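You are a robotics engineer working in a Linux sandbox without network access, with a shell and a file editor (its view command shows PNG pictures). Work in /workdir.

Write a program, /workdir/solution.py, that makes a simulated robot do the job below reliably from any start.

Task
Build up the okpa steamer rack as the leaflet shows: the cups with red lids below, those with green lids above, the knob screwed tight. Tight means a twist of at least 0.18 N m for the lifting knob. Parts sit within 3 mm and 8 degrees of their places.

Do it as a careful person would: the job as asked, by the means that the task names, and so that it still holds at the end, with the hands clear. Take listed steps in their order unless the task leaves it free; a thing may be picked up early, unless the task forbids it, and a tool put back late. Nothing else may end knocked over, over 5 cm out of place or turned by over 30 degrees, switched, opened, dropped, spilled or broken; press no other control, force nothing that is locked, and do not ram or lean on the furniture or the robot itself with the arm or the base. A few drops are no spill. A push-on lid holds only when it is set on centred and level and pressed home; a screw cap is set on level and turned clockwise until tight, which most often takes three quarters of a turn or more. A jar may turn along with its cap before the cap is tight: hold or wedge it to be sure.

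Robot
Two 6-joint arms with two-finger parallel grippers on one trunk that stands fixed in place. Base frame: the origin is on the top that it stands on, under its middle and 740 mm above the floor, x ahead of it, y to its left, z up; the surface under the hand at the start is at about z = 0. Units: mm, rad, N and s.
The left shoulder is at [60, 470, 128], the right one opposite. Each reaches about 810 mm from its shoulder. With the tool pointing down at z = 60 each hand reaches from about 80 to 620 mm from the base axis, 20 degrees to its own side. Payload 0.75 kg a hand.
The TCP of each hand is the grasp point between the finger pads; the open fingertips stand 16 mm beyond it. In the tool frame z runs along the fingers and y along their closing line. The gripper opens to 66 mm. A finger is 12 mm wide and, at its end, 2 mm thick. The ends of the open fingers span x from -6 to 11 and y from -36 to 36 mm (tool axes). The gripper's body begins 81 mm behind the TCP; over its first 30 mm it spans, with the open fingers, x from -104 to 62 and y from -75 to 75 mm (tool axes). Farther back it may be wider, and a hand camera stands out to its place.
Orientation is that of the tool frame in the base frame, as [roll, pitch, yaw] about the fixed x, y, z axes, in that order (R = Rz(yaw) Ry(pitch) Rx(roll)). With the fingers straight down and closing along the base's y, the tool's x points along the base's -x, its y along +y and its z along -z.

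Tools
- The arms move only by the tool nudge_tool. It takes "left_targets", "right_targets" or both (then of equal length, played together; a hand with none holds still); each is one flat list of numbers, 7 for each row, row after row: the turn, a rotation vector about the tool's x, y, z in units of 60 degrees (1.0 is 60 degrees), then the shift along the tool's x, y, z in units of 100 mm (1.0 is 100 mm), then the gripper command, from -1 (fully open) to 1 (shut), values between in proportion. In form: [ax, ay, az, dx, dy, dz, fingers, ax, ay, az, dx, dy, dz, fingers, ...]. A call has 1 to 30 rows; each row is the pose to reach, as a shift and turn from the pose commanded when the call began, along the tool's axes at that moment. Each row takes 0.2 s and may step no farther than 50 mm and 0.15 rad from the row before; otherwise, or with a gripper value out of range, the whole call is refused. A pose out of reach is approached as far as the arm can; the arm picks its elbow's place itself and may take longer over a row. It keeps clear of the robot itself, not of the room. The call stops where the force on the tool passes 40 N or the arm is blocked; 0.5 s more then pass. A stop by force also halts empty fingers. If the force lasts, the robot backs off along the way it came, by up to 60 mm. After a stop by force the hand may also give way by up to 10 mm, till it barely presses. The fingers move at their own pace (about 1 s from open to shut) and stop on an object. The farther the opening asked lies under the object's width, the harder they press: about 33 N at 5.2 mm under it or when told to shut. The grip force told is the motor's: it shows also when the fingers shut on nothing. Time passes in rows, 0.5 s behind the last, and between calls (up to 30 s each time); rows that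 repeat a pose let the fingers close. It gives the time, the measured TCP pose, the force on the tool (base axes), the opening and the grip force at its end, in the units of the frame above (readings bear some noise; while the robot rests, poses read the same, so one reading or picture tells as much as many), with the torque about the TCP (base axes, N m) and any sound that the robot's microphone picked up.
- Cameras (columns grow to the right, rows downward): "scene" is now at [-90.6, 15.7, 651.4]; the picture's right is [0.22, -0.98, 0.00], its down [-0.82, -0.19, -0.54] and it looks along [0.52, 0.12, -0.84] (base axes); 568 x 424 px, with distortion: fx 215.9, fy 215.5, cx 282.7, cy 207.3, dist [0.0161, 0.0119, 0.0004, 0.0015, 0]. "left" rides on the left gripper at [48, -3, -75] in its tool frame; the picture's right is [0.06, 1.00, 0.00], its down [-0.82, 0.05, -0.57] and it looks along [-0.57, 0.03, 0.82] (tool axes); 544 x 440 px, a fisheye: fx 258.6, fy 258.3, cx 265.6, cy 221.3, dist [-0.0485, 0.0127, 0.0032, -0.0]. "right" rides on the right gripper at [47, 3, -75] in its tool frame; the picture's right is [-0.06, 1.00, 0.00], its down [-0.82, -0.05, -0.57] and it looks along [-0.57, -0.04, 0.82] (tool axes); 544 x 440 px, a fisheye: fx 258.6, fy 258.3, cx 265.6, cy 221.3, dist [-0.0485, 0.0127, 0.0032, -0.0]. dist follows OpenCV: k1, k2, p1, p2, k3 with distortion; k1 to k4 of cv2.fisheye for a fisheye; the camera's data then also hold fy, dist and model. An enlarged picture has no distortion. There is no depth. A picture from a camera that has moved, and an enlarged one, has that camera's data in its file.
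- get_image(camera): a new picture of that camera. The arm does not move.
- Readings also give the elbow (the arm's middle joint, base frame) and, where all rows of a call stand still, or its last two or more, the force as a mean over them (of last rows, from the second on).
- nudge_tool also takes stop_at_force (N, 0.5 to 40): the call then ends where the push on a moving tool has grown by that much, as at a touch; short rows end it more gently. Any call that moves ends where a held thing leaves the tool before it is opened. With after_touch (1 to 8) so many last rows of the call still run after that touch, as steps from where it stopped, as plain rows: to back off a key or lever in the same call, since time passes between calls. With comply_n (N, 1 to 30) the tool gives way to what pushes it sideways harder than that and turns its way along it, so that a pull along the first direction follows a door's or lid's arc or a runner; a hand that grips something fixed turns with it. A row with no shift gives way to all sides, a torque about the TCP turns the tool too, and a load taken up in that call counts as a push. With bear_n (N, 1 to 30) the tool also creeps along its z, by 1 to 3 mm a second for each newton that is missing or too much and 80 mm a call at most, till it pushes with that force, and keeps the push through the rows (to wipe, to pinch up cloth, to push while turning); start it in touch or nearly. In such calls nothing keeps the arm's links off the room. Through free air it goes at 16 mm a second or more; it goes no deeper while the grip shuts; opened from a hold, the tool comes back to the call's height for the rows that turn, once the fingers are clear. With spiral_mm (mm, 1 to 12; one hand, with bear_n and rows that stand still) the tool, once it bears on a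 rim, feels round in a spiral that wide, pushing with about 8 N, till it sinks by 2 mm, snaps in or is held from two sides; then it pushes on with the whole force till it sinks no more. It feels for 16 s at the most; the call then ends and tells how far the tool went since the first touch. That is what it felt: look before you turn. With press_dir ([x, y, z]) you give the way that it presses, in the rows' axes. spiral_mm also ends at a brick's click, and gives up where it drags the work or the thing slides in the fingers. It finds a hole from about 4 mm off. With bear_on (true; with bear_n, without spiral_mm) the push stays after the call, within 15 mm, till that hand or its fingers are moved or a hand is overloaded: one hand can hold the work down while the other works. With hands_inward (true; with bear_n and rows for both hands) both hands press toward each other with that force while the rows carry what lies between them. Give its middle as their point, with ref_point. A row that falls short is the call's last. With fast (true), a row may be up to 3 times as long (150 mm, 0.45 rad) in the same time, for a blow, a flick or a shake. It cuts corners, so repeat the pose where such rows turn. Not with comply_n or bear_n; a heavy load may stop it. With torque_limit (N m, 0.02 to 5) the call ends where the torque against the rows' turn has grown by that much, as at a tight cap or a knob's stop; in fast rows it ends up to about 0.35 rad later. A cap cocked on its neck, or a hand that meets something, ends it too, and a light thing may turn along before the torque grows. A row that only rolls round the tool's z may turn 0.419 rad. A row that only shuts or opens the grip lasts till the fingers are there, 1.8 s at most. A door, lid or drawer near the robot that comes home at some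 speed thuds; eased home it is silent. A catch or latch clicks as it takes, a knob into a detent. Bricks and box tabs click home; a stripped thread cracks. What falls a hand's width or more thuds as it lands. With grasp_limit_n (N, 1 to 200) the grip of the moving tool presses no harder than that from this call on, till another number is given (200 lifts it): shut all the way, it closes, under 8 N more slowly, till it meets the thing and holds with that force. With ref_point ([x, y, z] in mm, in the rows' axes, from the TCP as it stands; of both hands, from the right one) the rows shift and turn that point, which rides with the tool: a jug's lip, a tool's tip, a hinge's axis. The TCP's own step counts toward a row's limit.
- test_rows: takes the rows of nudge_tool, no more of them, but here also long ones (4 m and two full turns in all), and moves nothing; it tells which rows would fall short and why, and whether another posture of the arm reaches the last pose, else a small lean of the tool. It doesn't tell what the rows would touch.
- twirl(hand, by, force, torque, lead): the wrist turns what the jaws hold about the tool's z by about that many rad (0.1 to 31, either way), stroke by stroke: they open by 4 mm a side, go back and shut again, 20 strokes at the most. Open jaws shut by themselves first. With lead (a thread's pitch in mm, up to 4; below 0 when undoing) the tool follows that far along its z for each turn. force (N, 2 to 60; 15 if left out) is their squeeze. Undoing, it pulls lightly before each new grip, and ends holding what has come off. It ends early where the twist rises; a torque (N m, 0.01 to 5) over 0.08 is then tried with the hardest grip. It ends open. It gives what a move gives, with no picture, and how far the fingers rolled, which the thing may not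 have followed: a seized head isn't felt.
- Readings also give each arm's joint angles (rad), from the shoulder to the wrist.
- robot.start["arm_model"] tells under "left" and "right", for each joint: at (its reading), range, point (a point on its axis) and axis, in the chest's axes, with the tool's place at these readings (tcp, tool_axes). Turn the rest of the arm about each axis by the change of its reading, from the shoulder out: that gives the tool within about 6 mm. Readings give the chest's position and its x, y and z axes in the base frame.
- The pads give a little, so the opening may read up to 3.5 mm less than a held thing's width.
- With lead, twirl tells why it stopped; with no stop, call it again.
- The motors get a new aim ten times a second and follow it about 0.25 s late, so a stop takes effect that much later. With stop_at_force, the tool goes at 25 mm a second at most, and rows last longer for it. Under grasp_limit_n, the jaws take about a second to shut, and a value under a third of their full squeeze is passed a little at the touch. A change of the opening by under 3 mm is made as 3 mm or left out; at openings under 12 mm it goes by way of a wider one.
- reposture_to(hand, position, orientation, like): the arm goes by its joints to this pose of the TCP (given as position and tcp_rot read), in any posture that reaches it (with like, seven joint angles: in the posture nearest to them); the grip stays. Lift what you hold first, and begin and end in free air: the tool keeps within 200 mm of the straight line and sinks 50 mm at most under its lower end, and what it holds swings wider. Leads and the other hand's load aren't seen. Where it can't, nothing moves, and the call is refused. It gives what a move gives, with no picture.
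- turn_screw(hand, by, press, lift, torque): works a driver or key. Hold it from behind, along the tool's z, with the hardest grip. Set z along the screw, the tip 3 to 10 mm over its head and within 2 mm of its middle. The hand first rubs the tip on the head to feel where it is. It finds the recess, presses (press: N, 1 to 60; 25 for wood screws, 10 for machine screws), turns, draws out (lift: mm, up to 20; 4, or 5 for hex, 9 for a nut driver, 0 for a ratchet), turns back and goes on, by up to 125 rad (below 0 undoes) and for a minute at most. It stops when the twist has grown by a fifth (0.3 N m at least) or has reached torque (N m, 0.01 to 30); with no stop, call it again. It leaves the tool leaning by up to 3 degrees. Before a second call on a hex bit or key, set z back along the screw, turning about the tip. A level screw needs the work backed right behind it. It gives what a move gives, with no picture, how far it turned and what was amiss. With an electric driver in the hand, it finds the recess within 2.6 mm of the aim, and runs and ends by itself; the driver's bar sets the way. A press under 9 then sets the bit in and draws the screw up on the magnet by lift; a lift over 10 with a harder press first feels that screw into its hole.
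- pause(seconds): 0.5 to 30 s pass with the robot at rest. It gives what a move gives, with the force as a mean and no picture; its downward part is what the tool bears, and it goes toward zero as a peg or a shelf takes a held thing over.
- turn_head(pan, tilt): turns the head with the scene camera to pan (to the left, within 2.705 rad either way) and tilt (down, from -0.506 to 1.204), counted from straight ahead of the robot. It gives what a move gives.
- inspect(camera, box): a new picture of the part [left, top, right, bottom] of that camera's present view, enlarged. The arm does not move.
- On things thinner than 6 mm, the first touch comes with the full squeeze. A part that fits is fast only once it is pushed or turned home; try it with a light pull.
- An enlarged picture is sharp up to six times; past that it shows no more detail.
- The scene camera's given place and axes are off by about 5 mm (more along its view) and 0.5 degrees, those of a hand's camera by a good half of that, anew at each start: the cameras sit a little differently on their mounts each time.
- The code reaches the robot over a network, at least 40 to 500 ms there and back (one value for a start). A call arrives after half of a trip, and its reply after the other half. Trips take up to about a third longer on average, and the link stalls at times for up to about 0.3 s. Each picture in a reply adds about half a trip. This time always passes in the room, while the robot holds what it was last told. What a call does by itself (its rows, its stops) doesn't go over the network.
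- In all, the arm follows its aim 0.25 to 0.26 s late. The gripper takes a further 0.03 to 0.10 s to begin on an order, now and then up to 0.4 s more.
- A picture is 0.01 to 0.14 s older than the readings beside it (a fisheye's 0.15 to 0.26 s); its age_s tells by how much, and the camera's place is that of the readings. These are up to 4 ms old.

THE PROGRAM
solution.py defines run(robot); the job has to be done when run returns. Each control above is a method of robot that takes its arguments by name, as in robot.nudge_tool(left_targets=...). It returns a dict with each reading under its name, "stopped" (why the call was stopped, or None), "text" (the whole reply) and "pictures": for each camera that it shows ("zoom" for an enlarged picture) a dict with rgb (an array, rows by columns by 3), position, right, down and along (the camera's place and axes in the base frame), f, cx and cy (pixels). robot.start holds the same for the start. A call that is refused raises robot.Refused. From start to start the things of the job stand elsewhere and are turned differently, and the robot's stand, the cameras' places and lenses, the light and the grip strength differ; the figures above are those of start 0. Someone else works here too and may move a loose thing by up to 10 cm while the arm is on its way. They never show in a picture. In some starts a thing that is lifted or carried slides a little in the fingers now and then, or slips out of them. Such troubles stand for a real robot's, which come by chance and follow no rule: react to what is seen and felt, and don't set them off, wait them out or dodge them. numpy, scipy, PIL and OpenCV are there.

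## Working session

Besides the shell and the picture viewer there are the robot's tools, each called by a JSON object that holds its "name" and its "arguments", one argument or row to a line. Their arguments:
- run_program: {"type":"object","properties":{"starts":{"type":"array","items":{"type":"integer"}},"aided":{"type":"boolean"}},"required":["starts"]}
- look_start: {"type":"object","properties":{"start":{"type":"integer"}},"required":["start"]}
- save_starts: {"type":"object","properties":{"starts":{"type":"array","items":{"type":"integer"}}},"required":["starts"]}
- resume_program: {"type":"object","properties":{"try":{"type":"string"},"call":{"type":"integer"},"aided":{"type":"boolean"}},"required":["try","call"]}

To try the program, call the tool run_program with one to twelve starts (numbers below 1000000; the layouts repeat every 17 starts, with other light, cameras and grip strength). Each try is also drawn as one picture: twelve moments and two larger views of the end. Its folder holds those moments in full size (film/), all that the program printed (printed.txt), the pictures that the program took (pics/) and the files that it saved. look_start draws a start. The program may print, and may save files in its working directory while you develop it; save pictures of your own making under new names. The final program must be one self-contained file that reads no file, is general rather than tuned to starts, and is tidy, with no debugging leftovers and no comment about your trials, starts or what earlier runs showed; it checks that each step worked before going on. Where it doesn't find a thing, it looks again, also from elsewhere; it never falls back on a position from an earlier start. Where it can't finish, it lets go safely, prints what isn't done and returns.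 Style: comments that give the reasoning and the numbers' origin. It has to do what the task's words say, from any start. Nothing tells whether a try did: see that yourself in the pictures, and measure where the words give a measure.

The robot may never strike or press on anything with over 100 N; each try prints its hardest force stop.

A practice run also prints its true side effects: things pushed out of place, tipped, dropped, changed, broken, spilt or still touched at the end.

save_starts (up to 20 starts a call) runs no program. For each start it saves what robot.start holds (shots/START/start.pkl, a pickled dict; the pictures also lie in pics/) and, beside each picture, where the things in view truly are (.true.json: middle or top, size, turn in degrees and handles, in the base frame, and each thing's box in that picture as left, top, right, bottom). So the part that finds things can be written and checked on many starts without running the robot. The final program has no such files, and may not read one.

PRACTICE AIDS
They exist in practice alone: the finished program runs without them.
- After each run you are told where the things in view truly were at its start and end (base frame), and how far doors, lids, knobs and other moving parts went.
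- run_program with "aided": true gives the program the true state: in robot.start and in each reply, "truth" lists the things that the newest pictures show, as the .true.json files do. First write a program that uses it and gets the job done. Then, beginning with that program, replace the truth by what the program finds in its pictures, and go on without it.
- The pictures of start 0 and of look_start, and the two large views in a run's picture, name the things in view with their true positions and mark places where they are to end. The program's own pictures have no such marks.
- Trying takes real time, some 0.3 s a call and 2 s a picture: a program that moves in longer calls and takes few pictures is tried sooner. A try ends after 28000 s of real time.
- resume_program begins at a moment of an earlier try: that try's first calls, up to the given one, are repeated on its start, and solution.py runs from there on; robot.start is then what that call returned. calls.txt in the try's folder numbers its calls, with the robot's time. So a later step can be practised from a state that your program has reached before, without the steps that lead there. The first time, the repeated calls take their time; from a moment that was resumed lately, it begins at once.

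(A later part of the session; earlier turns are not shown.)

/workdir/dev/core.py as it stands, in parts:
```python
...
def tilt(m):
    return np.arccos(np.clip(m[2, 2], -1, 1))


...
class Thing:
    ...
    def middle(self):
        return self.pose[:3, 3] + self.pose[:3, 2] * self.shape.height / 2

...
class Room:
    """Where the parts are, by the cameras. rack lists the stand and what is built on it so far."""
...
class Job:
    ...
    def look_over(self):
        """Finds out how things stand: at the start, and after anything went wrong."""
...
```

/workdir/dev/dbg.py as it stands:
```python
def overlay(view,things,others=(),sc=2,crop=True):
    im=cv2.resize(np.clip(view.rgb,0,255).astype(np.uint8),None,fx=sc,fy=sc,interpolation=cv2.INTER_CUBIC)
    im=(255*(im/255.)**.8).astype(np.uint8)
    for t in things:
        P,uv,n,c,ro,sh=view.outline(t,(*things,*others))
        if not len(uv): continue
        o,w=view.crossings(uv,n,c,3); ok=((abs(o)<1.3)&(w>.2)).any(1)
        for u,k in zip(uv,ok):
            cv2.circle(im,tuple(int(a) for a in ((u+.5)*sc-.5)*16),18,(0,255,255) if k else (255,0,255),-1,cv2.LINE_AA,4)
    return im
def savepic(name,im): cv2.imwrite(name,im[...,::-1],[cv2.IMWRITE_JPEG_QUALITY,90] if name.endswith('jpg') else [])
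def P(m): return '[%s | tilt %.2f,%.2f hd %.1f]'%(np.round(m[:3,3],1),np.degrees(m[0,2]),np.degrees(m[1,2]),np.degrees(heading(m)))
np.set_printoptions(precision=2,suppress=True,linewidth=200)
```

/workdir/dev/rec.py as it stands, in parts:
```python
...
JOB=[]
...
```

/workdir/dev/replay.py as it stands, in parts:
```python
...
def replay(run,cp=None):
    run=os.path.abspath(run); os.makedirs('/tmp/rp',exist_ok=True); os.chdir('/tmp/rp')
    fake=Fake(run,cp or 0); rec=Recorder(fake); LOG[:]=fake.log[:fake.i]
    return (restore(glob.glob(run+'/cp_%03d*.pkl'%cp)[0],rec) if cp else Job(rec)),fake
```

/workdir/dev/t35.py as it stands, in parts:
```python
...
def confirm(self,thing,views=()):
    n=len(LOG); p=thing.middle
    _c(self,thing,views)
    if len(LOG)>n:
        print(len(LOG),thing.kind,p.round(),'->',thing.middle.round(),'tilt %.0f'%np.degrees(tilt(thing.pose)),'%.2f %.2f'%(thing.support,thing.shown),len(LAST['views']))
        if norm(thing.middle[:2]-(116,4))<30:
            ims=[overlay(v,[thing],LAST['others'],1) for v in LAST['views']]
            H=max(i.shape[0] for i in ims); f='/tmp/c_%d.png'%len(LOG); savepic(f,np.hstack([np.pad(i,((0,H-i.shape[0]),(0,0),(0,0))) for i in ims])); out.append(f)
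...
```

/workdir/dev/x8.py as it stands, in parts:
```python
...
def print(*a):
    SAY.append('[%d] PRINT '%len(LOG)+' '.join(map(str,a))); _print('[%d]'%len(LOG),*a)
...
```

```bash
cd /workdir; cat dev/replay.py dev/rec.py dev/x8.py dev/x18.py; cat src/d_arm.py
```

```text
"""offline replay of a run: from replay import *; job,rec=replay('runs/008_start46', cp=None)"""
import sys,glob,json,os,pickle
sys.path.insert(0,'/workdir/dev')
exec(open('/workdir/dev/core.py').read()); exec(open('/workdir/dev/dbg.py').read()); exec(open('/workdir/dev/rec.py').read())
class End(Exception): pass
class Fake:
    class Refused(Exception): pass
    def __init__(s,run,at=0):
        s.run=run; s.log=pickle.load(open(run+'/log.pkl','rb')); s.i=at
        s.files=sorted(glob.glob(run+'/pics/*.png'),key=lambda f:(int(os.path.basename(f).split('_')[0]),f)); s.byc={}
        k=len(s.files)-sum(len(r['pictures']) for n,kw,r in s.log)
        for i,(n,kw,r) in enumerate(s.log):
            for c in r['pictures']: s.byc[i,c]=s.files[k]; k+=1
        s.start=s.first()
    def rgb(s,f): return cv2.imread(f)[...,::-1].copy()
    def first(s):
        st=pickle.load(open(s.run+'/start.pkl','rb'))
        for c,p in st['pictures'].items():
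            f=glob.glob(s.run+'/pics/000_%s.png'%c)
            if f: p['rgb']=s.rgb(f[0])
        return st
    def __getattr__(s,name):
        def call(**kw):
            if s.i>=len(s.log) or s.log[s.i][0]!=name: raise End('log has %s at %d, asked %s'%(s.log[s.i][0] if s.i<len(s.log) else None,s.i,name))
            r=dict(s.log[s.i][2]); r['pictures']={c:dict(p,rgb=s.rgb(s.byc[s.i,c])) for c,p in r['pictures'].items()}; s.i+=1
            return r
        return call
def replay(run,cp=None):
    run=os.path.abspath(run); os.makedirs('/tmp/rp',exist_ok=True); os.chdir('/tmp/rp')
    fake=Fake(run,cp or 0); rec=Recorder(fake); LOG[:]=fake.log[:fake.i]
    return (restore(glob.glob(run+'/cp_%03d*.pkl'%cp)[0],rec) if cp else Job(rec)),fake
# ---- development only: recorder, checkpoints, overlays
import pickle, time, os, io
LOG=[]
SAY=[]
def say(*a):
    SAY.append('[%d] '%len(LOG)+' '.join(map(str,a)))
    if 'End' in globals(): print(SAY[-1])
def finish():
    pickle.dump(LOG,open('log.pkl','wb')); open('say.txt','w').write('\n'.join(SAY)+'\n')
class Recorder:
    def __init__(s,robot): s.r=robot; s.start=robot.start; s.Refused=robot.Refused; s.truth=robot.start.get('truth'); pickle.dump(dict(robot.start,pictures={k:{a:b for a,b in p.items() if a!='rgb'} for k,p in robot.start['pictures'].items()}),open('start.pkl','wb'))
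    def __getattr__(s,name):
        f=getattr(s.r,name)
        def call(**kw):
            r=f(**kw); small=dict(r); small['pictures']={k:{a:b for a,b in p.items() if a!='rgb'} for k,p in r.get('pictures',{}).items()}
            LOG.append((name,kw,small))
            if r.get('truth'): s.truth=r['truth']
            if r.get('sound'): say('SOUND',r['sound'])
            if r.get('stopped') and 'torque grew' not in r['stopped']: say('STOP',name,r['stopped'])
            return r
        return call
_blocks=FINGER+[b for _,b in BODY]
class _P(pickle.Pickler):
    def persistent_id(s,o):
        if isinstance(o,Recorder): return 'robot'
        if isinstance(o,Shape):
            for k,v in SHAPES.items():
                if v is o: return k
        if isinstance(o,type) and o.__name__ in('Job','Room','Arm','Thing','View','Block'): return 'class '+o.__name__
class _U(pickle.Unpickler):
    def persistent_load(s,i): return s.robot if i=='robot' else globals().get('_'+i[6:],globals()[i[6:]]) if i.startswith('class ') else SHAPES[i]
def checkpoint(job,tag=''):
    with open('cp_%03d%s.pkl'%(len(LOG),tag),'wb') as f: _P(f).dump(job)
def restore(path,robot):
    u=_U(open(path,'rb')); u.robot=robot; return u.load()
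_fit=fit; LAST={}
def fit(views,things,freedoms,others=(),span=8):
    LAST.update(views=views,things=things,others=others); return _fit(views,things,freedoms,others,span)
_look=Room.look
def look(self,arm,part=None,*a,**k):
    r0=self.rack[0].pose; p0=part.pose if part else None; g0=arm.grip
    d=_look(self,arm,part,*a,**k)
    ims=[overlay(v,self.rack*k.get('rack',0)+([part] if part else []),LAST['others'],1) for v in LAST['views']]
    H=max(i.shape[0] for i in ims); savepic('look_%03d.jpg'%len(LOG),np.hstack([np.pad(i,((0,H-i.shape[0]),(0,0),(0,0))) for i in ims]))
    if VERBOSE:
        g=gap(arm.tool(),inv(d)@arm.tool()); o='look %s drift %s %s'%(arm.name[0],g[:3].round(1),(g[3:]/DEG).round(1))
        if k.get('rack'): g=gap(r0,self.rack[0].pose); o+=' | stand %.2f by %s %s'%(sum(t.support*t.shown for t in self.rack)/sum(t.shown for t in self.rack),g[:3].round(1),(g[3:]/DEG).round(1))
        if k.get('rack') and len(self.rack)>1: o+=' hd %.1f askew %.1f'%(np.degrees(wrap(heading(self.rack[0].pose),np.pi/2)),np.degrees(wrap(heading(inv(self.rack[0].pose)@self.top_plate().pose),np.pi/2)))+' true '+' '.join('%d'%((x['yaw']+45)%90-45) for x in self.robot.truth or [] if 'stand' in x['name'] or 'tier' in x['name'] and x['centre'][2] in(60,130))
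        if part and part is arm.load: g=gap(np.eye(4),inv(arm.grip)@g0); o+=' | load %.2f by %s %s'%(arm.load.support,g[:3].round(1),(g[3:]/DEG).round(1))
        elif part: g=gap(p0,part.pose); o+=' | %s %.2f by %s %s'%(part.kind,part.support,g[:3].round(1),(g[3:]/DEG).round(1))
        elif self.rack[-1].kind=='knob': o+=' | knob %.2f %s'%(self.rack[-1].support,P(inv(self.rack[0].pose)@self.rack[-1].pose))
        say(o)
    return d
Room.look=look
_follow=Arm.follow
def follow(self,path,*a,**k):
    _follow(self,path,*a,**k)
    if VERBOSE>1:
        g=gap(self.tool(path[-1]),self.tool()); say('move',self.name[0],len(path),'z %.1f'%self.tool()[2,3],'miss',g[:3].round(1),(g[3:]/DEG).round(1),'F',self.reply[self.name+'_ft_force'],'w',self.width,self.reply[self.name+'_grip_force'])
Arm.follow=follow
VERBOSE=1
def sounds():
    for i,(n,k,r) in enumerate(LOG):
        if r.get('sound') or r.get('sounds'): print('sound',i+1,r.get('sound') or r.get('sounds'))
_dip=Arm.dip
def dip(self,d):
    r=_dip(self,d)
    if VERBOSE and self.load: say('dip %.0f -> %.1f'%(d,r),P(inv(JOB[0].room.rack[0].pose)@self.load.pose),self.reply[self.name+'_ft_force'])
    return r
Arm.dip=dip
JOB=[]
_accept=Room.accept
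def accept(self,thing):
    if thing.kind==self.next_kind():
        off=min((inv(g)@thing.pose for g in self.places()),key=lambda m:norm(m[:3,3]))
        if norm(off[:3,3])<60: say('ACCEPT?',thing.kind,'%.2f'%thing.support,P(off))
    return _accept(self,thing)
Room.accept=accept
_trim=Arm.trim
def trim(self,goal,within):
    n=len(LOG); f=lambda:(lambda g:'%s %s'%(g[:2].round(1),(g[3:]/DEG).round(1)))(gap(self.tool(self.dipped(self.q,(self.tool()-goal)[2,3])),goal))
    a=f(); r=_trim(self,goal,within)
    if VERBOSE and len(LOG)>n: say('trim',len(LOG)-n,a,'->',f())
    return r
Arm.trim=trim
_roll=Arm.roll
def roll(self,angle,*a,**k):
    q=self.q; r=_roll(self,angle,*a,**k)
    if k: say('roll %.1f went %.2f'%(angle,self.q[5]-q[5]),k,r,P(self.tool()),self.width,self.reply[self.name+'_ft_force'],[(x['centre'],x['yaw']) for x in self.reply.get('truth') or [] if 'knob' in x['name'] or 'stand' in x['name']])
    return r
Arm.roll=roll
# full run with logging
_add=Job.add_part
def add_part(self):
    checkpoint(self); _add(self)
Job.add_part=add_part
_tighten=Job.tighten
def tighten(self):
    checkpoint(self); _tighten(self)
Job.tighten=tighten
_take=Job.take
def take(self,mv):
    say('TAKE',mv.thing.kind,mv.arm.name,'cost %.1f'%mv.cost,'at',P(mv.start),'lean %.0f'%np.degrees(np.arctan2(np.cross(mv.grip[:3,2],mv.grip[:3,1])[2],-mv.grip[2,2])),'t %.0f'%mv.arm.reply['time_s'],'real %.0f cpu %.0f'%(time.time()-T0,time.process_time()))
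    _take(self,mv); say('width',mv.arm.width)
Job.take=take
_over=Job.look_over
def look_over(self):
    checkpoint(self,'o'); _over(self); r=self.room
    say('SEEN missing',r.missing(),'sightings',[len(a.sightings) for a in r.arms],' '.join('%s(%d,%d,%d%s)'%(t.kind[0],*t.middle,'' if tilt(t.pose)<.1 else ' t%d'%np.degrees(tilt(t.pose))) for t in r.things if t not in r.rack[1:]))
    savepic('plan_%03d.jpg'%len(LOG),overlay(r.plan,r.things,(),1))
Job.look_over=look_over
_print=print
def print(*a):
    SAY.append('[%d] PRINT '%len(LOG)+' '.join(map(str,a))); _print('[%d]'%len(LOG),*a)
T0=time.time()
_run=run; _Job=Job
def truth(rec,*keys): return [(x['name'][:9],x['centre'],x['yaw'],x['tilt']) for x in rec.truth or [] if any(k in x['name'] for k in keys)]
def twirl_log(rec):
    for i,(n,k,r) in enumerate(LOG):
        if n=='twirl': print(i+1,k,[l for l in r['text'].split('\n') if not l.startswith(('left_','right_','chest','head'))],r['stopped'],[(x['name'][:9],x['centre'],x['yaw']) for x in r.get('truth') or [] if 'knob' in x['name'] or 'stand' in x['name']])
def run(robot):
    global Job
    rec=Recorder(robot)
    job=restore(RESUME,rec) if 'RESUME' in globals() else _Job(rec); JOB.append(job)
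    try:
        Job=lambda robot: job
        _cls=_Job
        _run(rec)
    finally:
        twirl_log(rec); print('real %.0f cpu %.0f'%(time.time()-T0,time.process_time())); finish()
# stop after the sleeve
_add2=Job.add_part
def add_part2(self):
    r=self.room
    if any(t.kind=='sleeve' for t in r.rack) or r.setbacks>2:
        checkpoint(self); r.setbacks=99; raise Trouble('dev stop')
    say('SLEEVE',[(round(float(t.support),2),round(t.shown,2),P(t.pose)) for t in r.things if t.kind=='sleeve'])
    _add2(self)
Job.add_part=add_part2
# -------------------------------------------------------------------- arms

# The chain of robot.start['arm_model']: each joint's place in the link before it, and its axis.
LINKS = [((0, 0, 0), Z), ((0, 0, 0), Y), ((59.5, 0, 300), Y), ((0, 0, 200), Z), ((0, 0, 100), Y), ((0, 0, 199.7), Z)]
JOINT_RANGE = np.array([[-3.054, -1.815, .035, -3.054, -1.833, -3.054], [3.054, 1.222, 3.107, 3.054, 2.199, 3.054]])
UPPER_ARM, FOREARM, HAND = np.hypot(59.5, 300), 300.0, 199.7
ELBOW_SET = np.arctan2(59.5, 300)
OPEN = 66.0
LIFT = 85.0                 # lifted by this, a part clears the cups that stand on the boards
DOWN = about(Y, np.pi)      # the tool with its fingers straight down

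# How far each joint's command has to lead it, as fitted to the readings: against the arm's weight
# and the friction that this adds (both per mm of the hand's lever), and against plain friction.
SAG = np.array([0, .28, .13, .6, .6, 0]) * DEG / 100
DRAG = np.array([0, .17, .07, 0, 0, 0]) * DEG / 100
FRICTION = np.array([.15, .24, .25, .15, .17, .2]) * DEG

# The robot's pieces, as (link, block), measured in pictures. The last link's frame is the tool's.
BODY = [(1, Block((110, -25, 25, -35, 35), (310, -25, 25, -35, 35), spacing=50)),
        (2, Block((-40, -35, 35, -50, 50), (300, -25, 25, -35, 35), spacing=40)),
        (5, Block((-230, -30, 30, -40, 40), (-96, -28, 28, -30, 30), spacing=20)),     # wrist
        (5, Block((-96, -33, 30, -76, 76), (-72, -24, 18, -76, 76))),                  # the fingers' rail
        (5, Block((-93, 20, 63, -10, 10), (-72, 42, 63, -10, 10))),                    # hand camera
        (5, Block((-130, -110, -25, -21, 21), (-88, -110, -62, -21, 21)))]             # block on the other side
FINGER = [Block((16, -6, 6, 0, 2), (-38, -26, 26, 0, 19), spacing=6),
          Block((-38, -28, 28, 0, 24), (-72, -20, 20, 0, 26))]
SHOULDER = [Block((-20, -18, 18, -52, 52), (50, -15, 15, -50, 50)),     # it can hit nothing, but it hides things
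            Block((50, -15, 15, -25, 25), (110, -15, 15, -25, 25))]

# What may be off about an arm, and by about how much (see the task's notes on readings and cameras):
# the joints' zeros, the place and lean of its foot, the place and turn of its camera on the hand.
DOUBT = np.r_[[3 * DEG] * 6, 8, 8, 4, .5 * DEG, .5 * DEG, 1e-6, [2.5] * 3, [.3 * DEG] * 3]


def chain(foot, q):
    """The frames of the six links for joint angles q (..., 6)."""
    frames = [foot]
    for i, (at, axis) in enumerate(LINKS):
        frames.append(frames[-1] @ pose(at, np.multiply.outer(q[..., i], axis)))
    return frames[1:]


def solve(foot, tool):
    """Joint angles for tool poses, elbow up and wrist bent forward; NaN where they are out of reach."""
    tool = inv(foot) @ tool
    x, y, z = np.moveaxis(tool[..., :3, 3] - HAND * tool[..., :3, 2], -1, 0)
    bend = (x * x + y * y + z * z - UPPER_ARM ** 2 - FOREARM ** 2) / (2 * UPPER_ARM * FOREARM)
    bend = np.arccos(np.where(abs(bend) < 1, bend, np.nan))
    waist = np.arctan2(y, x)
    lean = np.arctan2(np.hypot(x, y), z) - np.arctan2(FOREARM * np.sin(bend), UPPER_ARM + FOREARM * np.cos(bend))
    r = about(Y, -np.nan_to_num(lean + bend)) @ about(Z, -waist) @ tool
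    return np.stack([waist, lean - ELBOW_SET, bend + ELBOW_SET, np.arctan2(r[..., 1, 2], r[..., 0, 2]),
                     np.arccos(np.clip(r[..., 2, 2], -1, 1)), np.arctan2(r[..., 2, 1], -r[..., 2, 0])], -1)


def camera_pose(picture):
    m = pose(picture['position'])
    m[:3, :3] = Rotation.from_matrix(np.array([picture['right'], picture['down'], picture['along']]).T).as_matrix()
    return m


class Arm:
    """One arm, worked in joint angles, with its friction and its calibration allowed for."""

    def __init__(self, robot, name):
        self.robot, self.name = robot, name
        self.side = 1 if name == 'left' else -1
        self.mirror = np.array([-self.side, 1, 1, -self.side, 1, -self.side])
        self.foot = pose((60, 470 * self.side, 128))
        self.load = None            # the part in the fingers
        self.true_grip = None       # the tool's pose in the frame of that
        self.grip = None            # the same, with the arm's own error at the last look added
        self.source = None          # the tool's pose when it took the part
        self.note(robot.start)
        self.mount = inv(self.nominal(self.q)) @ camera_pose(robot.start['pictures'][name])
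        self.mount[:3, 3] = 47.5, -3 * self.side, -75
        self.errors, self.sightings = np.zeros(len(DOUBT)), []
        self.command = None         # the commanded joint angles, while they are known
        self.opening = OPEN
        self.hover = None           # the pose from which the tool last went down among things

    def note(self, reply):
        self.reply = reply
        self.q = np.delete(reply[self.name + '_joint angles'], 2) * self.mirror     # the third reading is a dummy
        self.width = reply[self.name + '_grip_width']
        if self.load:
            self.load.pose = self.tool() @ inv(self.grip)

    def nominal(self, q):
        return chain(self.foot, q)[-1]

    def frames(self, q, errors=None):
        """Where the links truly are at the readings q."""
        errors = self.errors if errors is None else errors
        return chain(self.foot @ pose(errors[6:9], errors[9:12]), q + errors[:6])

    def tool(self, q=None):
        return self.frames(self.q if q is None else q)[-1]

    def joints(self, tool):
        """The readings at which the tool truly has these poses."""
        return solve(self.foot @ pose(self.errors[6:9], self.errors[9:12]), tool) - self.errors[:6]

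    def eye(self, q, errors=None):
        errors = self.errors if errors is None else errors
        return self.frames(q, errors)[-1] @ pose(errors[12:15], errors[15:18]) @ self.mount

    def pieces(self, q, width):
        frames = self.frames(q)
        sides = [frames[-1] @ about(Z, turn) @ pose(width / 2 * Y) for turn in (0, np.pi)]
        fingers = [Thing(block, side) for side in sides for block in FINGER]
        return fingers + [Thing(block, frames[i]) for i, block in BODY]

    def footing(self):
        """The arm's foot, where the calibration has it."""
        return [Thing(piece.shape, pose((*self.foot[:2, 3] + self.errors[6:8], 0))) for piece in FOOT]

    def blockers(self):
        return self.pieces(self.q, self.width) + [Thing(block, self.frames(self.q)[1]) for block in SHOULDER]

    def learn(self, seen, covariance):
        """Adds a camera pose, found from known things at the present readings, and solves the calibration anew."""
        unmodelled = np.diag([.8] * 3 + [.12 * DEG] * 3) ** 2
        self.sightings.append((self.q, seen, inv(np.linalg.cholesky(covariance + unmodelled))))

        def misfit(scaled):
            return np.concatenate([scaled] + [weigh @ gap(self.eye(q, scaled * DOUBT), camera)
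                                              for q, camera, weigh in self.sightings])

        self.errors = least_squares(misfit, self.errors / DOUBT, loss='soft_l1', f_scale=2.5).x * DOUBT

    def leads(self, q):
        """By how much the commands must lead the joints at q, to move them down (first row) or up in angle."""
        frames = chain(self.foot, q)
        hand = place(frames[-1], -120 * Z)[0]
        lever = np.array([np.cross(m[:3, :3] @ axis, hand - m[:3, 3])[2] for m, (_, axis) in zip(frames, LINKS)])
        if self.load and self.load.kind == 'tier':      # it adds a quarter to the weight
            lever *= 1.25
        return SAG * lever + np.outer((-1, 1), FRICTION + DRAG * abs(lever))

    def resume(self):
        """Rows count from the commanded pose, which can't be read; this sets it to a known one close by."""
        self.command = self.q + self.leads(self.q).mean(0)
        tool = self.nominal(self.command)
        self.note(self.robot.reposture_to(
            hand=self.name, position=tool[:3, 3].tolist(),
            orientation=Rotation.from_matrix(tool[:3, :3]).as_euler('xyz').tolist(),
            like=np.insert(self.command * self.mirror, 2, 0).tolist()))

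    def targets(self, poses):
        """The rows through these poses, of which the first is the commanded one."""
        steps = [gap(np.eye(4), inv(poses[0]) @ m) for m in poses[1:]]
        rows = [[*step[3:] / (60 * DEG), *step[:3] / 100, 1 - 2 * self.opening / OPEN] for step in steps]
        return {self.name + '_targets': np.ravel(rows).tolist()}

    def play(self, poses, **options):
        self.note(self.robot.nudge_tool(**self.targets(poses), **options))

    def may_reach(self, tool):
        """Whether the robot, which keeps clear of its foot by its own measure, lets the tool come down to this pose."""
        inward = (self.foot - tool)[:3, 3] * (1, 1, 0)
        if norm(inward) > 250:
            return True
        if self.command is None:
            self.resume()
        tool = pose(5 * unit(inward)) @ tool        # to spare, for the corrections on the way
        down = self.joints(np.array([backed(tool, height) for height in (LIFT, LIFT / 2, -3)]))
        path = np.vstack([np.linspace(self.command, down[0], 12), down[1:]])
        return 'fall short' not in self.robot.test_rows(**self.targets(self.nominal(path)))['text']

    def send(self, commands, **options):
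        """Plays commanded joint angles as rows, with rows put in between where the steps are too long."""
        poses = [self.nominal(self.command)]
        for before, after in zip([self.command, *commands], commands):
            step = gap(poses[-1], self.nominal(after))
            count = int(max(norm(step[:3]) / 46, norm(step[3:]) / .14)) + 1
            poses += list(self.nominal(np.linspace(before, after, count + 1)[1:]))
        for first in range(0, len(poses) - 1, 22):      # 22 rows stay under half a turn
            self.play(poses[first:first + 23], **options)
            if self.reply['stopped'] or 'out of reach' in self.reply['text']:
                self.command = None
                # The robot also calls a pose out of reach where the commands merely lead the joints by 3 degrees.
                if self.reply['stopped'] or abs(self.q + self.leads(self.q).mean(0) - commands[-1]).max() > 2 * DEG:
                    raise Trouble(f"the {self.name} arm stopped short: {self.reply['stopped'] or 'out of reach'}")
                return
        self.command = commands[-1]

    def follow(self, path, rest=2, **options):
        """Takes the readings through path and rests for so many rows. A command leads its joint the way it is to go."""
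        if self.command is None:
            self.resume()
        commands, last = [self.command], self.q
        for q in path:
            going = abs(q - last) > .06 * DEG       # a reading's steps are 0.088 degrees
            down, up = self.leads(q)
            commands.append(np.where(going, q + np.where(q > last, up, down), commands[-1]))
            last = np.where(going, q, last)
        self.send(commands[1:] + commands[-1:] * rest, **options)

    def dipped(self, q, depth):
        """The readings q with the shoulder alone turned, so that the tool sinks by depth."""
        return q + np.eye(6)[1] * depth / norm((self.tool(q) - self.foot)[:2, 3])

    def dip(self, depth):
        """Lowers the tool by the shoulder alone; returns how far it sank.

        A joint sticks and slips by some 0.3 degrees, so a straight way strays by 2 mm.
        But the stud is about level with the shoulder, whose errors there only change the depth.
        """
        height = self.tool()[2, 3]
        self.follow(np.linspace(self.q, self.dipped(self.q, depth), 4)[1:])
        return height - self.tool()[2, 3]

    def trim(self, goal, within):
        """Sets the tool so that a dip would take it to within so many mm of goal. Tells whether it was so already.

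        The wrist does the most, at the cost of a slight tilt: its short lever makes its slips small.
        """
        ease = np.array([.1, 0, .08, 1, 1, 1]) * DEG
        weigh = 1 / np.array([.3, .3, 3, .7 * DEG, .7 * DEG, DEG])
        owed = np.zeros(6)
        for tries in range(5):
            q = self.dipped(self.q, (self.tool() - goal)[2, 3])
            miss = gap(self.tool(q), goal)
            if norm(miss[:2]) < within and norm(miss[3:]) < (1 + within) * DEG:
                return tries == 0
            slopes = weigh[:, None] * np.array([gap(self.tool(q), self.tool(q + step)) for step in np.diag(ease)]).T
            step = ease * np.linalg.solve(slopes.T @ slopes + np.eye(6), slopes.T @ (weigh * miss))
            aim = self.q + step + np.where(step * owed > 0, owed, 0)        # a joint that stuck is asked for more
            self.follow([aim])
            owed = aim - self.q
        return False

    def line(self, goal, stride=25):
        """The readings along a straight way from the present pose to goal."""
        start = self.tool()
        step = gap(start, goal)
        count = int(max(norm(step[:3]), norm(step[3:]) * 300) / stride) + 1
        path = self.joints(np.array([moved(start, step * (i + 1) / count) for i in range(count)]))
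        if not ((path > JOINT_RANGE[0]) & (path < JOINT_RANGE[1])).all():
            raise Trouble(f'the {self.name} arm does not reach')
        return path

    def arc(self, q, bulge=0, stride=40):
        """The readings along a way straight in the joints, with bulge added at its middle; it eases in and out."""
        share = np.linspace(0, 1, 41)[:, None]
        curve = self.q + (1 - np.cos(np.pi * share)) / 2 * (q - self.q) + np.sin(np.pi * share) * bulge
        stops = self.nominal(curve)
        steps = np.array([gap(a, b) for a, b in zip(stops, stops[1:])])
        along = np.cumsum([0, *np.maximum(norm(steps[:, :3], axis=1), 300 * norm(steps[:, 3:], axis=1))])
        count = int(along[-1] / stride) + 1
        rows = np.cumsum([.5] + [1] * (count - 1) + [.5]) / count * along[-1]
        return np.stack([np.interp(rows, along, joint) for joint in curve.T], 1)

    def posture(self, inward, radius, height, lean, roll):
        """The readings for a place by the foot: its bearing from ahead, and the fingers' outward lean, in degrees."""
        plane = pose(self.foot[:3, 3] * (1, 1, 0)) @ about(Z, -self.side * inward * DEG)
        turn = about(Y, -lean * DEG) @ DOWN @ about(Z, self.side * roll * DEG)
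        return self.joints(plane @ pose((radius, 0, height)) @ turn)

    def rise(self):
        """Goes straight up again, to where the hand is clear of things."""
        off = np.zeros(3) if self.hover is None else (self.tool() - self.hover)[:3, 3]
        if off[2] < -5:
            self.follow(self.line(backed(pose(off) @ self.hover, -off[2]), 15))

    def roll(self, angle, stride=.4, **options):
        """Turns the last joint alone, by stride in each row. Tells whether a torque_limit stopped it."""
        if self.command is None:
            self.resume()
        self.play(about(Z, np.linspace(0, angle, int(abs(angle) / stride) + 2)), **options)
        stopped = self.reply['stopped']
        self.command = None if stopped else self.command + np.eye(6)[5] * angle
        if stopped and 'torque' not in stopped:
            raise Trouble(f'the {self.name} wrist stopped short: {stopped}')
        return bool(stopped)

    def jaws(self, opening, force=200):
        self.opening = opening
        self.follow([self.q], rest=0, grasp_limit_n=force)
```

View /workdir/runs/051_start224/film.png

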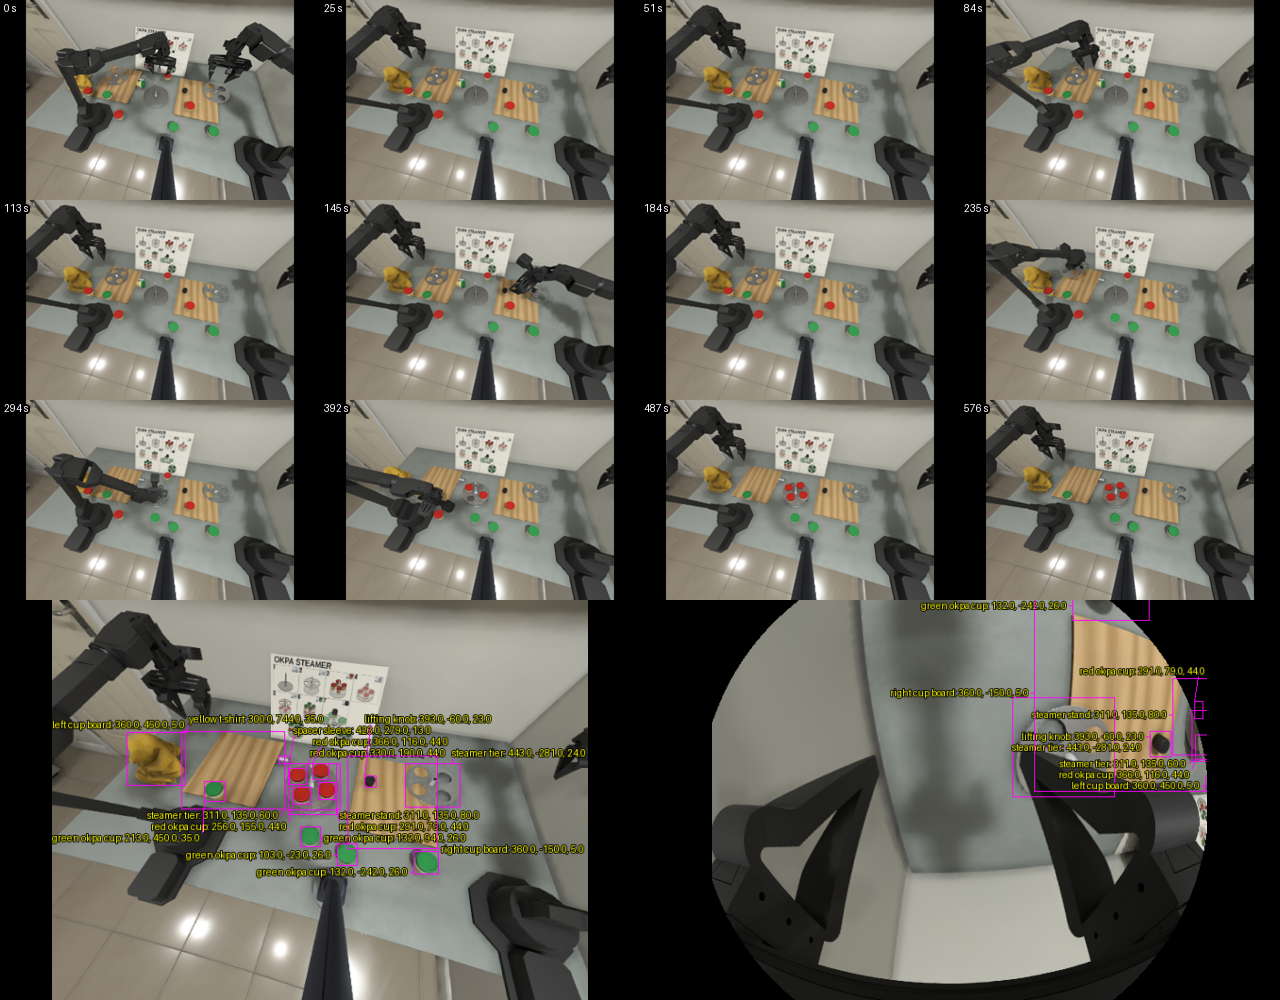

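View /workdir/runs/052_start224/plan_201.jpg

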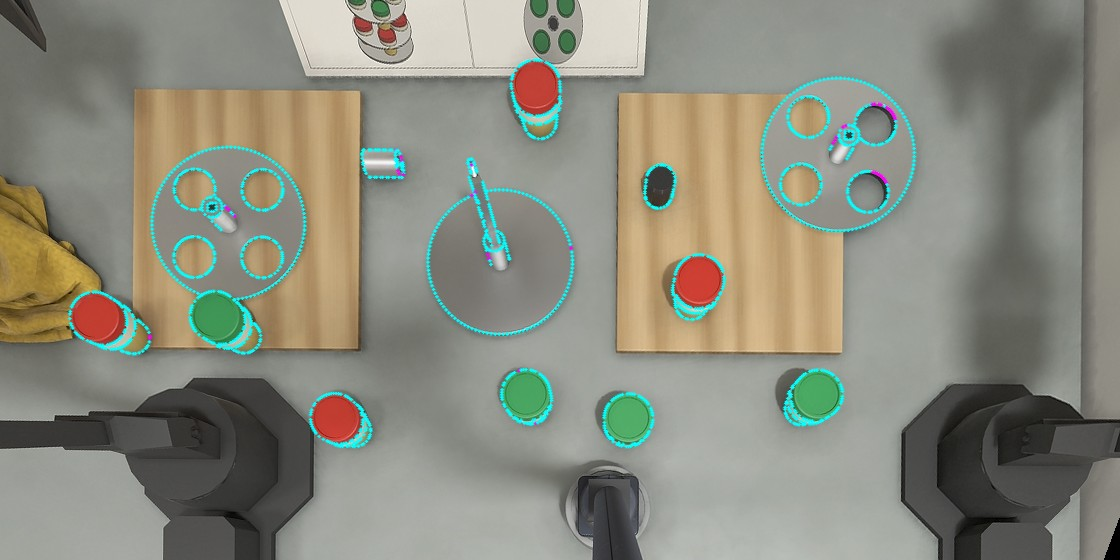

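```bash
cd /workdir; python3 - <<'E'
import itertools
for r in ('051_start224','052_start224'):
    L=[l.split()[-1] for l in open(f'runs/{r}/calls.txt')][:215]
    print(r,' '.join('%s%d'%({'inspect':'i','nudge_tool':'n','get_image':'G','pause':'P','test_rows':'T','reposture_to':'R'}.get(k,k),len(list(g))) for k,g in itertools.groupby(L)))
E
sed -n 1,20p runs/052_start224/say.txt | cut -c1-330
```

```text
051_start224 P1 R1 n1 P1 R1 n1 i39 R1 n1 G1 n1 G1 n2 G1 n1 G1 n1 G1 i1 n1 G1 i1 n1 G1 n1 i9 R1 n1 G1 n1 G1 n2 G1 n1 G1 n1 G1 n1 G1 n1 G1 i1 n1 G1 i1 n1 G1 n1 i10 n1 G1 i1 n1 G1 i1 n3 G1 i2 n1 G1 i1 n3 G1 i2 n2 G1 i1 n1 G1 i1 n3 G1 i2 n1 G1 i1 n2 G1 i1 n3 G1 i1 n5 G1 i1 n12 G1 i1 n9 G1 i1 T5 i1 n1 G1 i1 n1 G1 i1 n3 G1 i2 n1 G1 i1 n1 G1 i1 n1 G1 i1 n2 G1 i1
052_start224 P1 R1 n1 P1 R1 n1 i39 R1 n1 G1 i3 n1 G1 i1 n2 G1 i3 n1 G1 n1 G1 i1 n1 G1 i4 n1 G1 i2 n1 G1 i6 n1 G1 i1 n1 i13 R1 n1 G1 n1 G1 i2 n2 G1 n1 G1 i4 n1 G1 n1 G1 i2 n1 G1 i3 n1 G1 i6 n1 G1 i1 n1 i14 n1 G1 i1 n1 G1 i1 n3 G1 i2 n1 G1 i1 n3 G1 i2 n2 G1 i1 n1 G1 i1 n1 G1 i5 P1 n1 P1 i11 R1 n1 G1 i1 n1 G1 i1 n3 G1 i2
[152] SEEN missing ['sleeve'] sightings [7, 7] t(420,487,22) t(438,-282,22) s(310,134,79) r(256,-102,33) r(214,585,34) r(487,85,24) r(102,317,24) g(102,-21,25) g(129,-240,25) g(215,449,33) g(371,266,25 t75) k(393,-61,18)
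[152] SLEEVE []
[152] TAKE green cup left cost 3.6 at [[372.5 291.8  19.3] | tilt -1.48,-55.36 hd -91.5] lean 55 t 156 real 339 cpu 128
[156] look l drift [-1.  -0.4 -0.6] [-0.3  0.  -0.1] | green cup 0.97 by [ 0.2  0.2 -0.4] [0.2 0.  0. ]
[159] look l drift [-1.3 -0.7 -0.1] [-0.1  0.1  0.1] | green cup 0.97 by [ 0.1 -0.  -0.1] [ 0.1 -0.  -0.1]
[164] look l drift [-0.2 -0.6 -0.5] [-0.  0.  0.] | load 0.95 by [-0.7  0.  -0.2] [-0.3 -0.4  0.5]
[164] width 55.2
[168] look l drift [0.3 0.5 0.5] [ 0.1 -0.2  0. ] | load 1.00 by [ 0.6 -0.  -0.9] [-0.1  0.1  0.1]
[173] look l drift [ 0.   0.3 -0.4] [ 0.  -0.1 -0. ] | green cup 0.99 by [-0.6 -0.1  0.4] [ 0.2 -0.3 -0. ]
[173] SLEEVE []
[173] TAKE tier left cost 3.5 at [[420.1 487.3   7.9] | tilt -0.01,-0.11 hd -0.4] lean 45 t 298 real 368 cpu 130
[178] look l drift [ 0.4 -0.3 -0.1] [-0.1  0.1  0. ] | tier 0.96 by [-0.4 -0.5  0.4] [-0.1  0.   0. ]
[181] look l drift [-2.4  2.  -0.9] [0.1 0.2 0. ] | tier 0.27 by [0.3 1.4 1.4] [ 0.2  0.1 -0.7]
[188] PRINT Looking again: the tier is no longer where it was.
[201] SEEN missing [] sightings [7, 7] t(438,-282,22) s(310,134,78) r(256,-102,33) r(214,585,34) r(487,85,24) r(102,317,24) g(102,-21,25) g(129,-240,25) g(215,449,34) g(129,96,25) k(393,-61,18) t(353,467,23) s(421,274,17 t90)
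[201] SLEEVE [(0.96, 1.0, '[[421.5 254.6  17.3] | tilt 0.92,57.29 hd -91.8]')]
[201] TAKE tier left cost 4.1 at [[353.7 467.4   8.3] | tilt 0.04,-0.08 hd -0.2] lean 45 t 333 real 416 cpu 146
[206] look l drift [ 0.2 -0.3 -0.1] [-0.1  0.   0.1] | tier 0.97 by [-0.2 -0.2  0. ] [-0.  0.  0.]
[209] look l drift [ 0.3 -0.  -0.1] [-0.1 -0.   0.1] | tier 0.98 by [ 0.1 -0.   0. ] [ 0.1 -0.   0. ]
[214] look l drift [ 0.6 -0.8  0.1] [-0.1 -0.3  0.1] | load 0.95 by [ 1.  -0.  -1.2] [ 0.2  0.4 -0.1]
```

```bash
cd /workdir; cat > /tmp/t1.py <<'E'
import sys; sys.path.insert(0,'/workdir/dev')
from replay import *; import replay as RP
run=sys.argv[1]
job,fake=replay(run); RP.JOB[:]=[job]
_c=Room.confirm
def confirm(self,thing,views=()):
    n=len(self.things); d=len(self.doubtful); i=fake.i
    _c(self,thing,views)
    if thing.kind=='sleeve' and fake.i>i:
        t=LAST['things'][0]
        print(fake.i,'sleeve',t.middle.round(0),'tilt %.0f'%np.degrees(tilt(t.pose)),'sup %.2f shown %.2f'%(t.support,t.shown),'COUNTED' if len(self.things)>n else 'doubt' if len(self.doubtful)>d else '')
Room.confirm=confirm
try: job.look_over()
except End as e: print(e)
E
(python3 /tmp/t1.py runs/052_start224 > /tmp/o224.txt 2>&1 &) ; python3 /tmp/t1.py runs/052_start207 > /tmp/o207.txt 2>&1; sleep 10; cat /tmp/o224.txt; echo; cat /tmp/o207.txt
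```

```text
27 sleeve [-45. 439.  17.] tilt 89 sup 0.52 shown 1.00 
28 sleeve [488. -32.  18.] tilt 91 sup 0.55 shown 1.00 
29 sleeve [373. 438.  18.] tilt 96 sup 0.50 shown 0.93 
30 sleeve [368. 520.  18.] tilt 86 sup 0.52 shown 0.80 
41 sleeve [-46. 440.  17.] tilt 91 sup 0.52 shown 1.00 
42 sleeve [490. -31.  17.] tilt 93 sup 0.60 shown 1.00 doubt
43 sleeve [368. 437.  17.] tilt 93 sup 0.49 shown 0.79 
44 sleeve [374. 521.  18.] tilt 93 sup 0.57 shown 0.89 
45 sleeve [  86. -604.   18.] tilt 74 sup 0.95 shown 0.40 doubt
49 sleeve [370. 442.  18.] tilt 94 sup 0.50 shown 0.90 
50 sleeve [247. 611.  25.] tilt 6 sup 0.61 shown 0.84 doubt
51 sleeve [298. 497.  16.] tilt 83 sup 0.26 shown 1.00 
54 sleeve [378. 517.  16.] tilt 93 sup 0.21 shown 1.00 
58 sleeve [220. 327.  18.] tilt 89 sup 0.35 shown 1.00 
59 sleeve [126. 314.  17.] tilt 92 sup 0.42 shown 0.67 
60 sleeve [374. 156.  17.] tilt 86 sup 0.16 shown 0.89 
68 sleeve [142.  -2.  17.] tilt 85 sup 0.25 shown 1.00 
69 sleeve [155. 189.  17.] tilt 89 sup 0.04 shown 1.00 
70 sleeve [192. -70.  18.] tilt 93 sup 0.13 shown 1.00 
74 sleeve [-39. 219.  18.] tilt 90 sup 0.00 shown 1.00 
78 sleeve [453. 523.  17.] tilt 90 sup 0.58 shown 0.74 
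79 sleeve [ 435. -333.   18.] tilt 89 sup 0.19 shown 0.95 
80 sleeve [ 436. -332.   18.] tilt 88 sup 0.23 shown 0.94 
81 sleeve [357.  40.  17.] tilt 87 sup 0.15 shown 1.00 
82 sleeve [401. 375.  17.] tilt 93 sup 0.16 shown 1.00 
86 sleeve [ 458. -105.   18.] tilt 90 sup 0.07 shown 1.00 
97 sleeve [-45. 440.  17.] tilt 90 sup 0.53 shown 1.00 
98 sleeve [369. 435.  17.] tilt 89 sup 0.36 shown 0.76 
99 sleeve [490. -32.  18.] tilt 92 sup 0.50 shown 1.00 
100 sleeve [368. 521.  18.] tilt 85 sup 0.57 shown 0.78 
106 sleeve [550. 308.  18.] tilt 90 sup 0.44 shown 1.00 
107 sleeve [328. 230.  17.] tilt 93 sup 0.24 shown 0.99 
113 sleeve [ 381. -312.   17.] tilt 87 sup 0.65 shown 0.80 doubt
114 sleeve [ 307. -229.   18.] tilt 96 sup 0.14 shown 1.00 
115 sleeve [ 154. -225.   18.] tilt 97 sup 0.35 shown 0.77 
116 sleeve [209. -95.  17.] tilt 90 sup 0.31 shown 1.00 
121 sleeve [336. 314.  18.] tilt 94 sup 0.25 shown 1.00 
122 sleeve [ 317. -300.   17.] tilt 92 sup 0.32 shown 1.00 
125 sleeve [214. -78.  17.] tilt 76 sup 0.49 shown 1.00 
126 sleeve [ 214. -239.   17.] tilt 84 sup 0.66 shown 1.00 doubt
130 sleeve [359. -54.  18.] tilt 89 sup 0.24 shown 0.93 
131 sleeve [414. 273.  17.] tilt 92 sup 0.73 shown 0.76 doubt
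132 sleeve [414. 273.  17.] tilt 92 sup 0.71 shown 0.77 doubt
133 sleeve [360. -53.  17.] tilt 94 sup 0.25 shown 0.99 
134 sleeve [447. 380.  18.] tilt 89 sup 0.29 shown 1.00 
138 sleeve [120. 563.  18.] tilt 89 sup 0.20 shown 0.75 
149 sleeve [-46. 440.  17.] tilt 91 sup 0.47 shown 1.00 
150 sleeve [490. -32.  18.] tilt 91 sup 0.51 shown 1.00 
151 sleeve [369. 436.  18.] tilt 94 sup 0.44 shown 0.81 
152 sleeve [367. 521.  17.] tilt 90 sup 0.54 shown 0.73 

27 sleeve [ 467. -312.   18.] tilt 90 sup 0.50 shown 0.81 
28 sleeve [552. 200.  17.] tilt 85 sup 0.58 shown 1.00 
29 sleeve [487. -20.  18.] tilt 91 sup 0.53 shown 1.00 
40 sleeve [487. -20.  18.] tilt 91 sup 0.57 shown 1.00 
41 sleeve [552. 200.  17.] tilt 85 sup 0.58 shown 1.00 
42 sleeve [268. 606.  18.] tilt 91 sup 0.47 shown 0.87 
46 sleeve [364. 717.  17.] tilt 84 sup 0.51 shown 1.00 
47 sleeve [362. 458.  18.] tilt 94 sup 0.31 shown 0.90 
48 sleeve [244. 611.  18.] tilt 87 sup 0.33 shown 0.81 
49 sleeve [265. 201.  17.] tilt 94 sup 0.18 shown 1.00 
50 sleeve [293. 508.  18.] tilt 94 sup 0.16 shown 1.00 
53 sleeve [416. 286.  17.] tilt 90 sup 0.63 shown 1.00 doubt
57 sleeve [146. 557.  17.] tilt 90 sup 0.20 shown 1.00 
58 sleeve [214. 333.  18.] tilt 82 sup 0.33 shown 1.00 
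61 sleeve [417. 286.  17.] tilt 90 sup 0.80 shown 0.91 doubt
67 sleeve [214. -19.  17.] tilt 91 sup 0.42 shown 1.00 
74 sleeve [418. 290.  16.] tilt 81 sup 0.72 shown 1.00 doubt
75 sleeve [ 461. -452.   17.] tilt 92 sup 0.03 shown 1.00 
76 sleeve [352.  55.  18.] tilt 90 sup 0.11 shown 1.00 
77 sleeve [364. -73.  18.] tilt 86 sup 0.25 shown 1.00 
78 sleeve [351.  53.  17.] tilt 89 sup 0.12 shown 1.00 
82 sleeve [ 467. -132.   18.] tilt 87 sup 0.09 shown 1.00 
93 sleeve [488. -19.  17.] tilt 92 sup 0.55 shown 1.00 
94 sleeve [553. 200.  17.] tilt 86 sup 0.58 shown 1.00 
95 sleeve [443. 450.  17.] tilt 90 sup 0.55 shown 0.75 
96 sleeve [269. 606.  18.] tilt 92 sup 0.46 shown 0.87 
102 sleeve [544. 324.  17.] tilt 96 sup 0.33 shown 1.00 
103 sleeve [545. 324.  17.] tilt 94 sup 0.38 shown 1.00 
104 sleeve [417. 283.  17.] tilt 83 sup 0.53 shown 1.00 
111 sleeve [ 155. -217.   17.] tilt 97 sup 0.44 shown 0.78 
112 sleeve [208. -86.  17.] tilt 90 sup 0.30 shown 1.00 
113 sleeve [ 313. -250.   18.] tilt 91 sup 0.16 shown 1.00 
116 sleeve [ 30. 372.  18.] tilt 87 sup 0.23 shown 1.00 
137 sleeve [488. -19.  17.] tilt 92 sup 0.55 shown 1.00 
138 sleeve [552. 200.  17.] tilt 85 sup 0.58 shown 1.00 
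139 sleeve [443. 450.  17.] tilt 91 sup 0.50 shown 0.77 
140 sleeve [266. 606.  18.] tilt 93 sup 0.48 shown 0.80 
```

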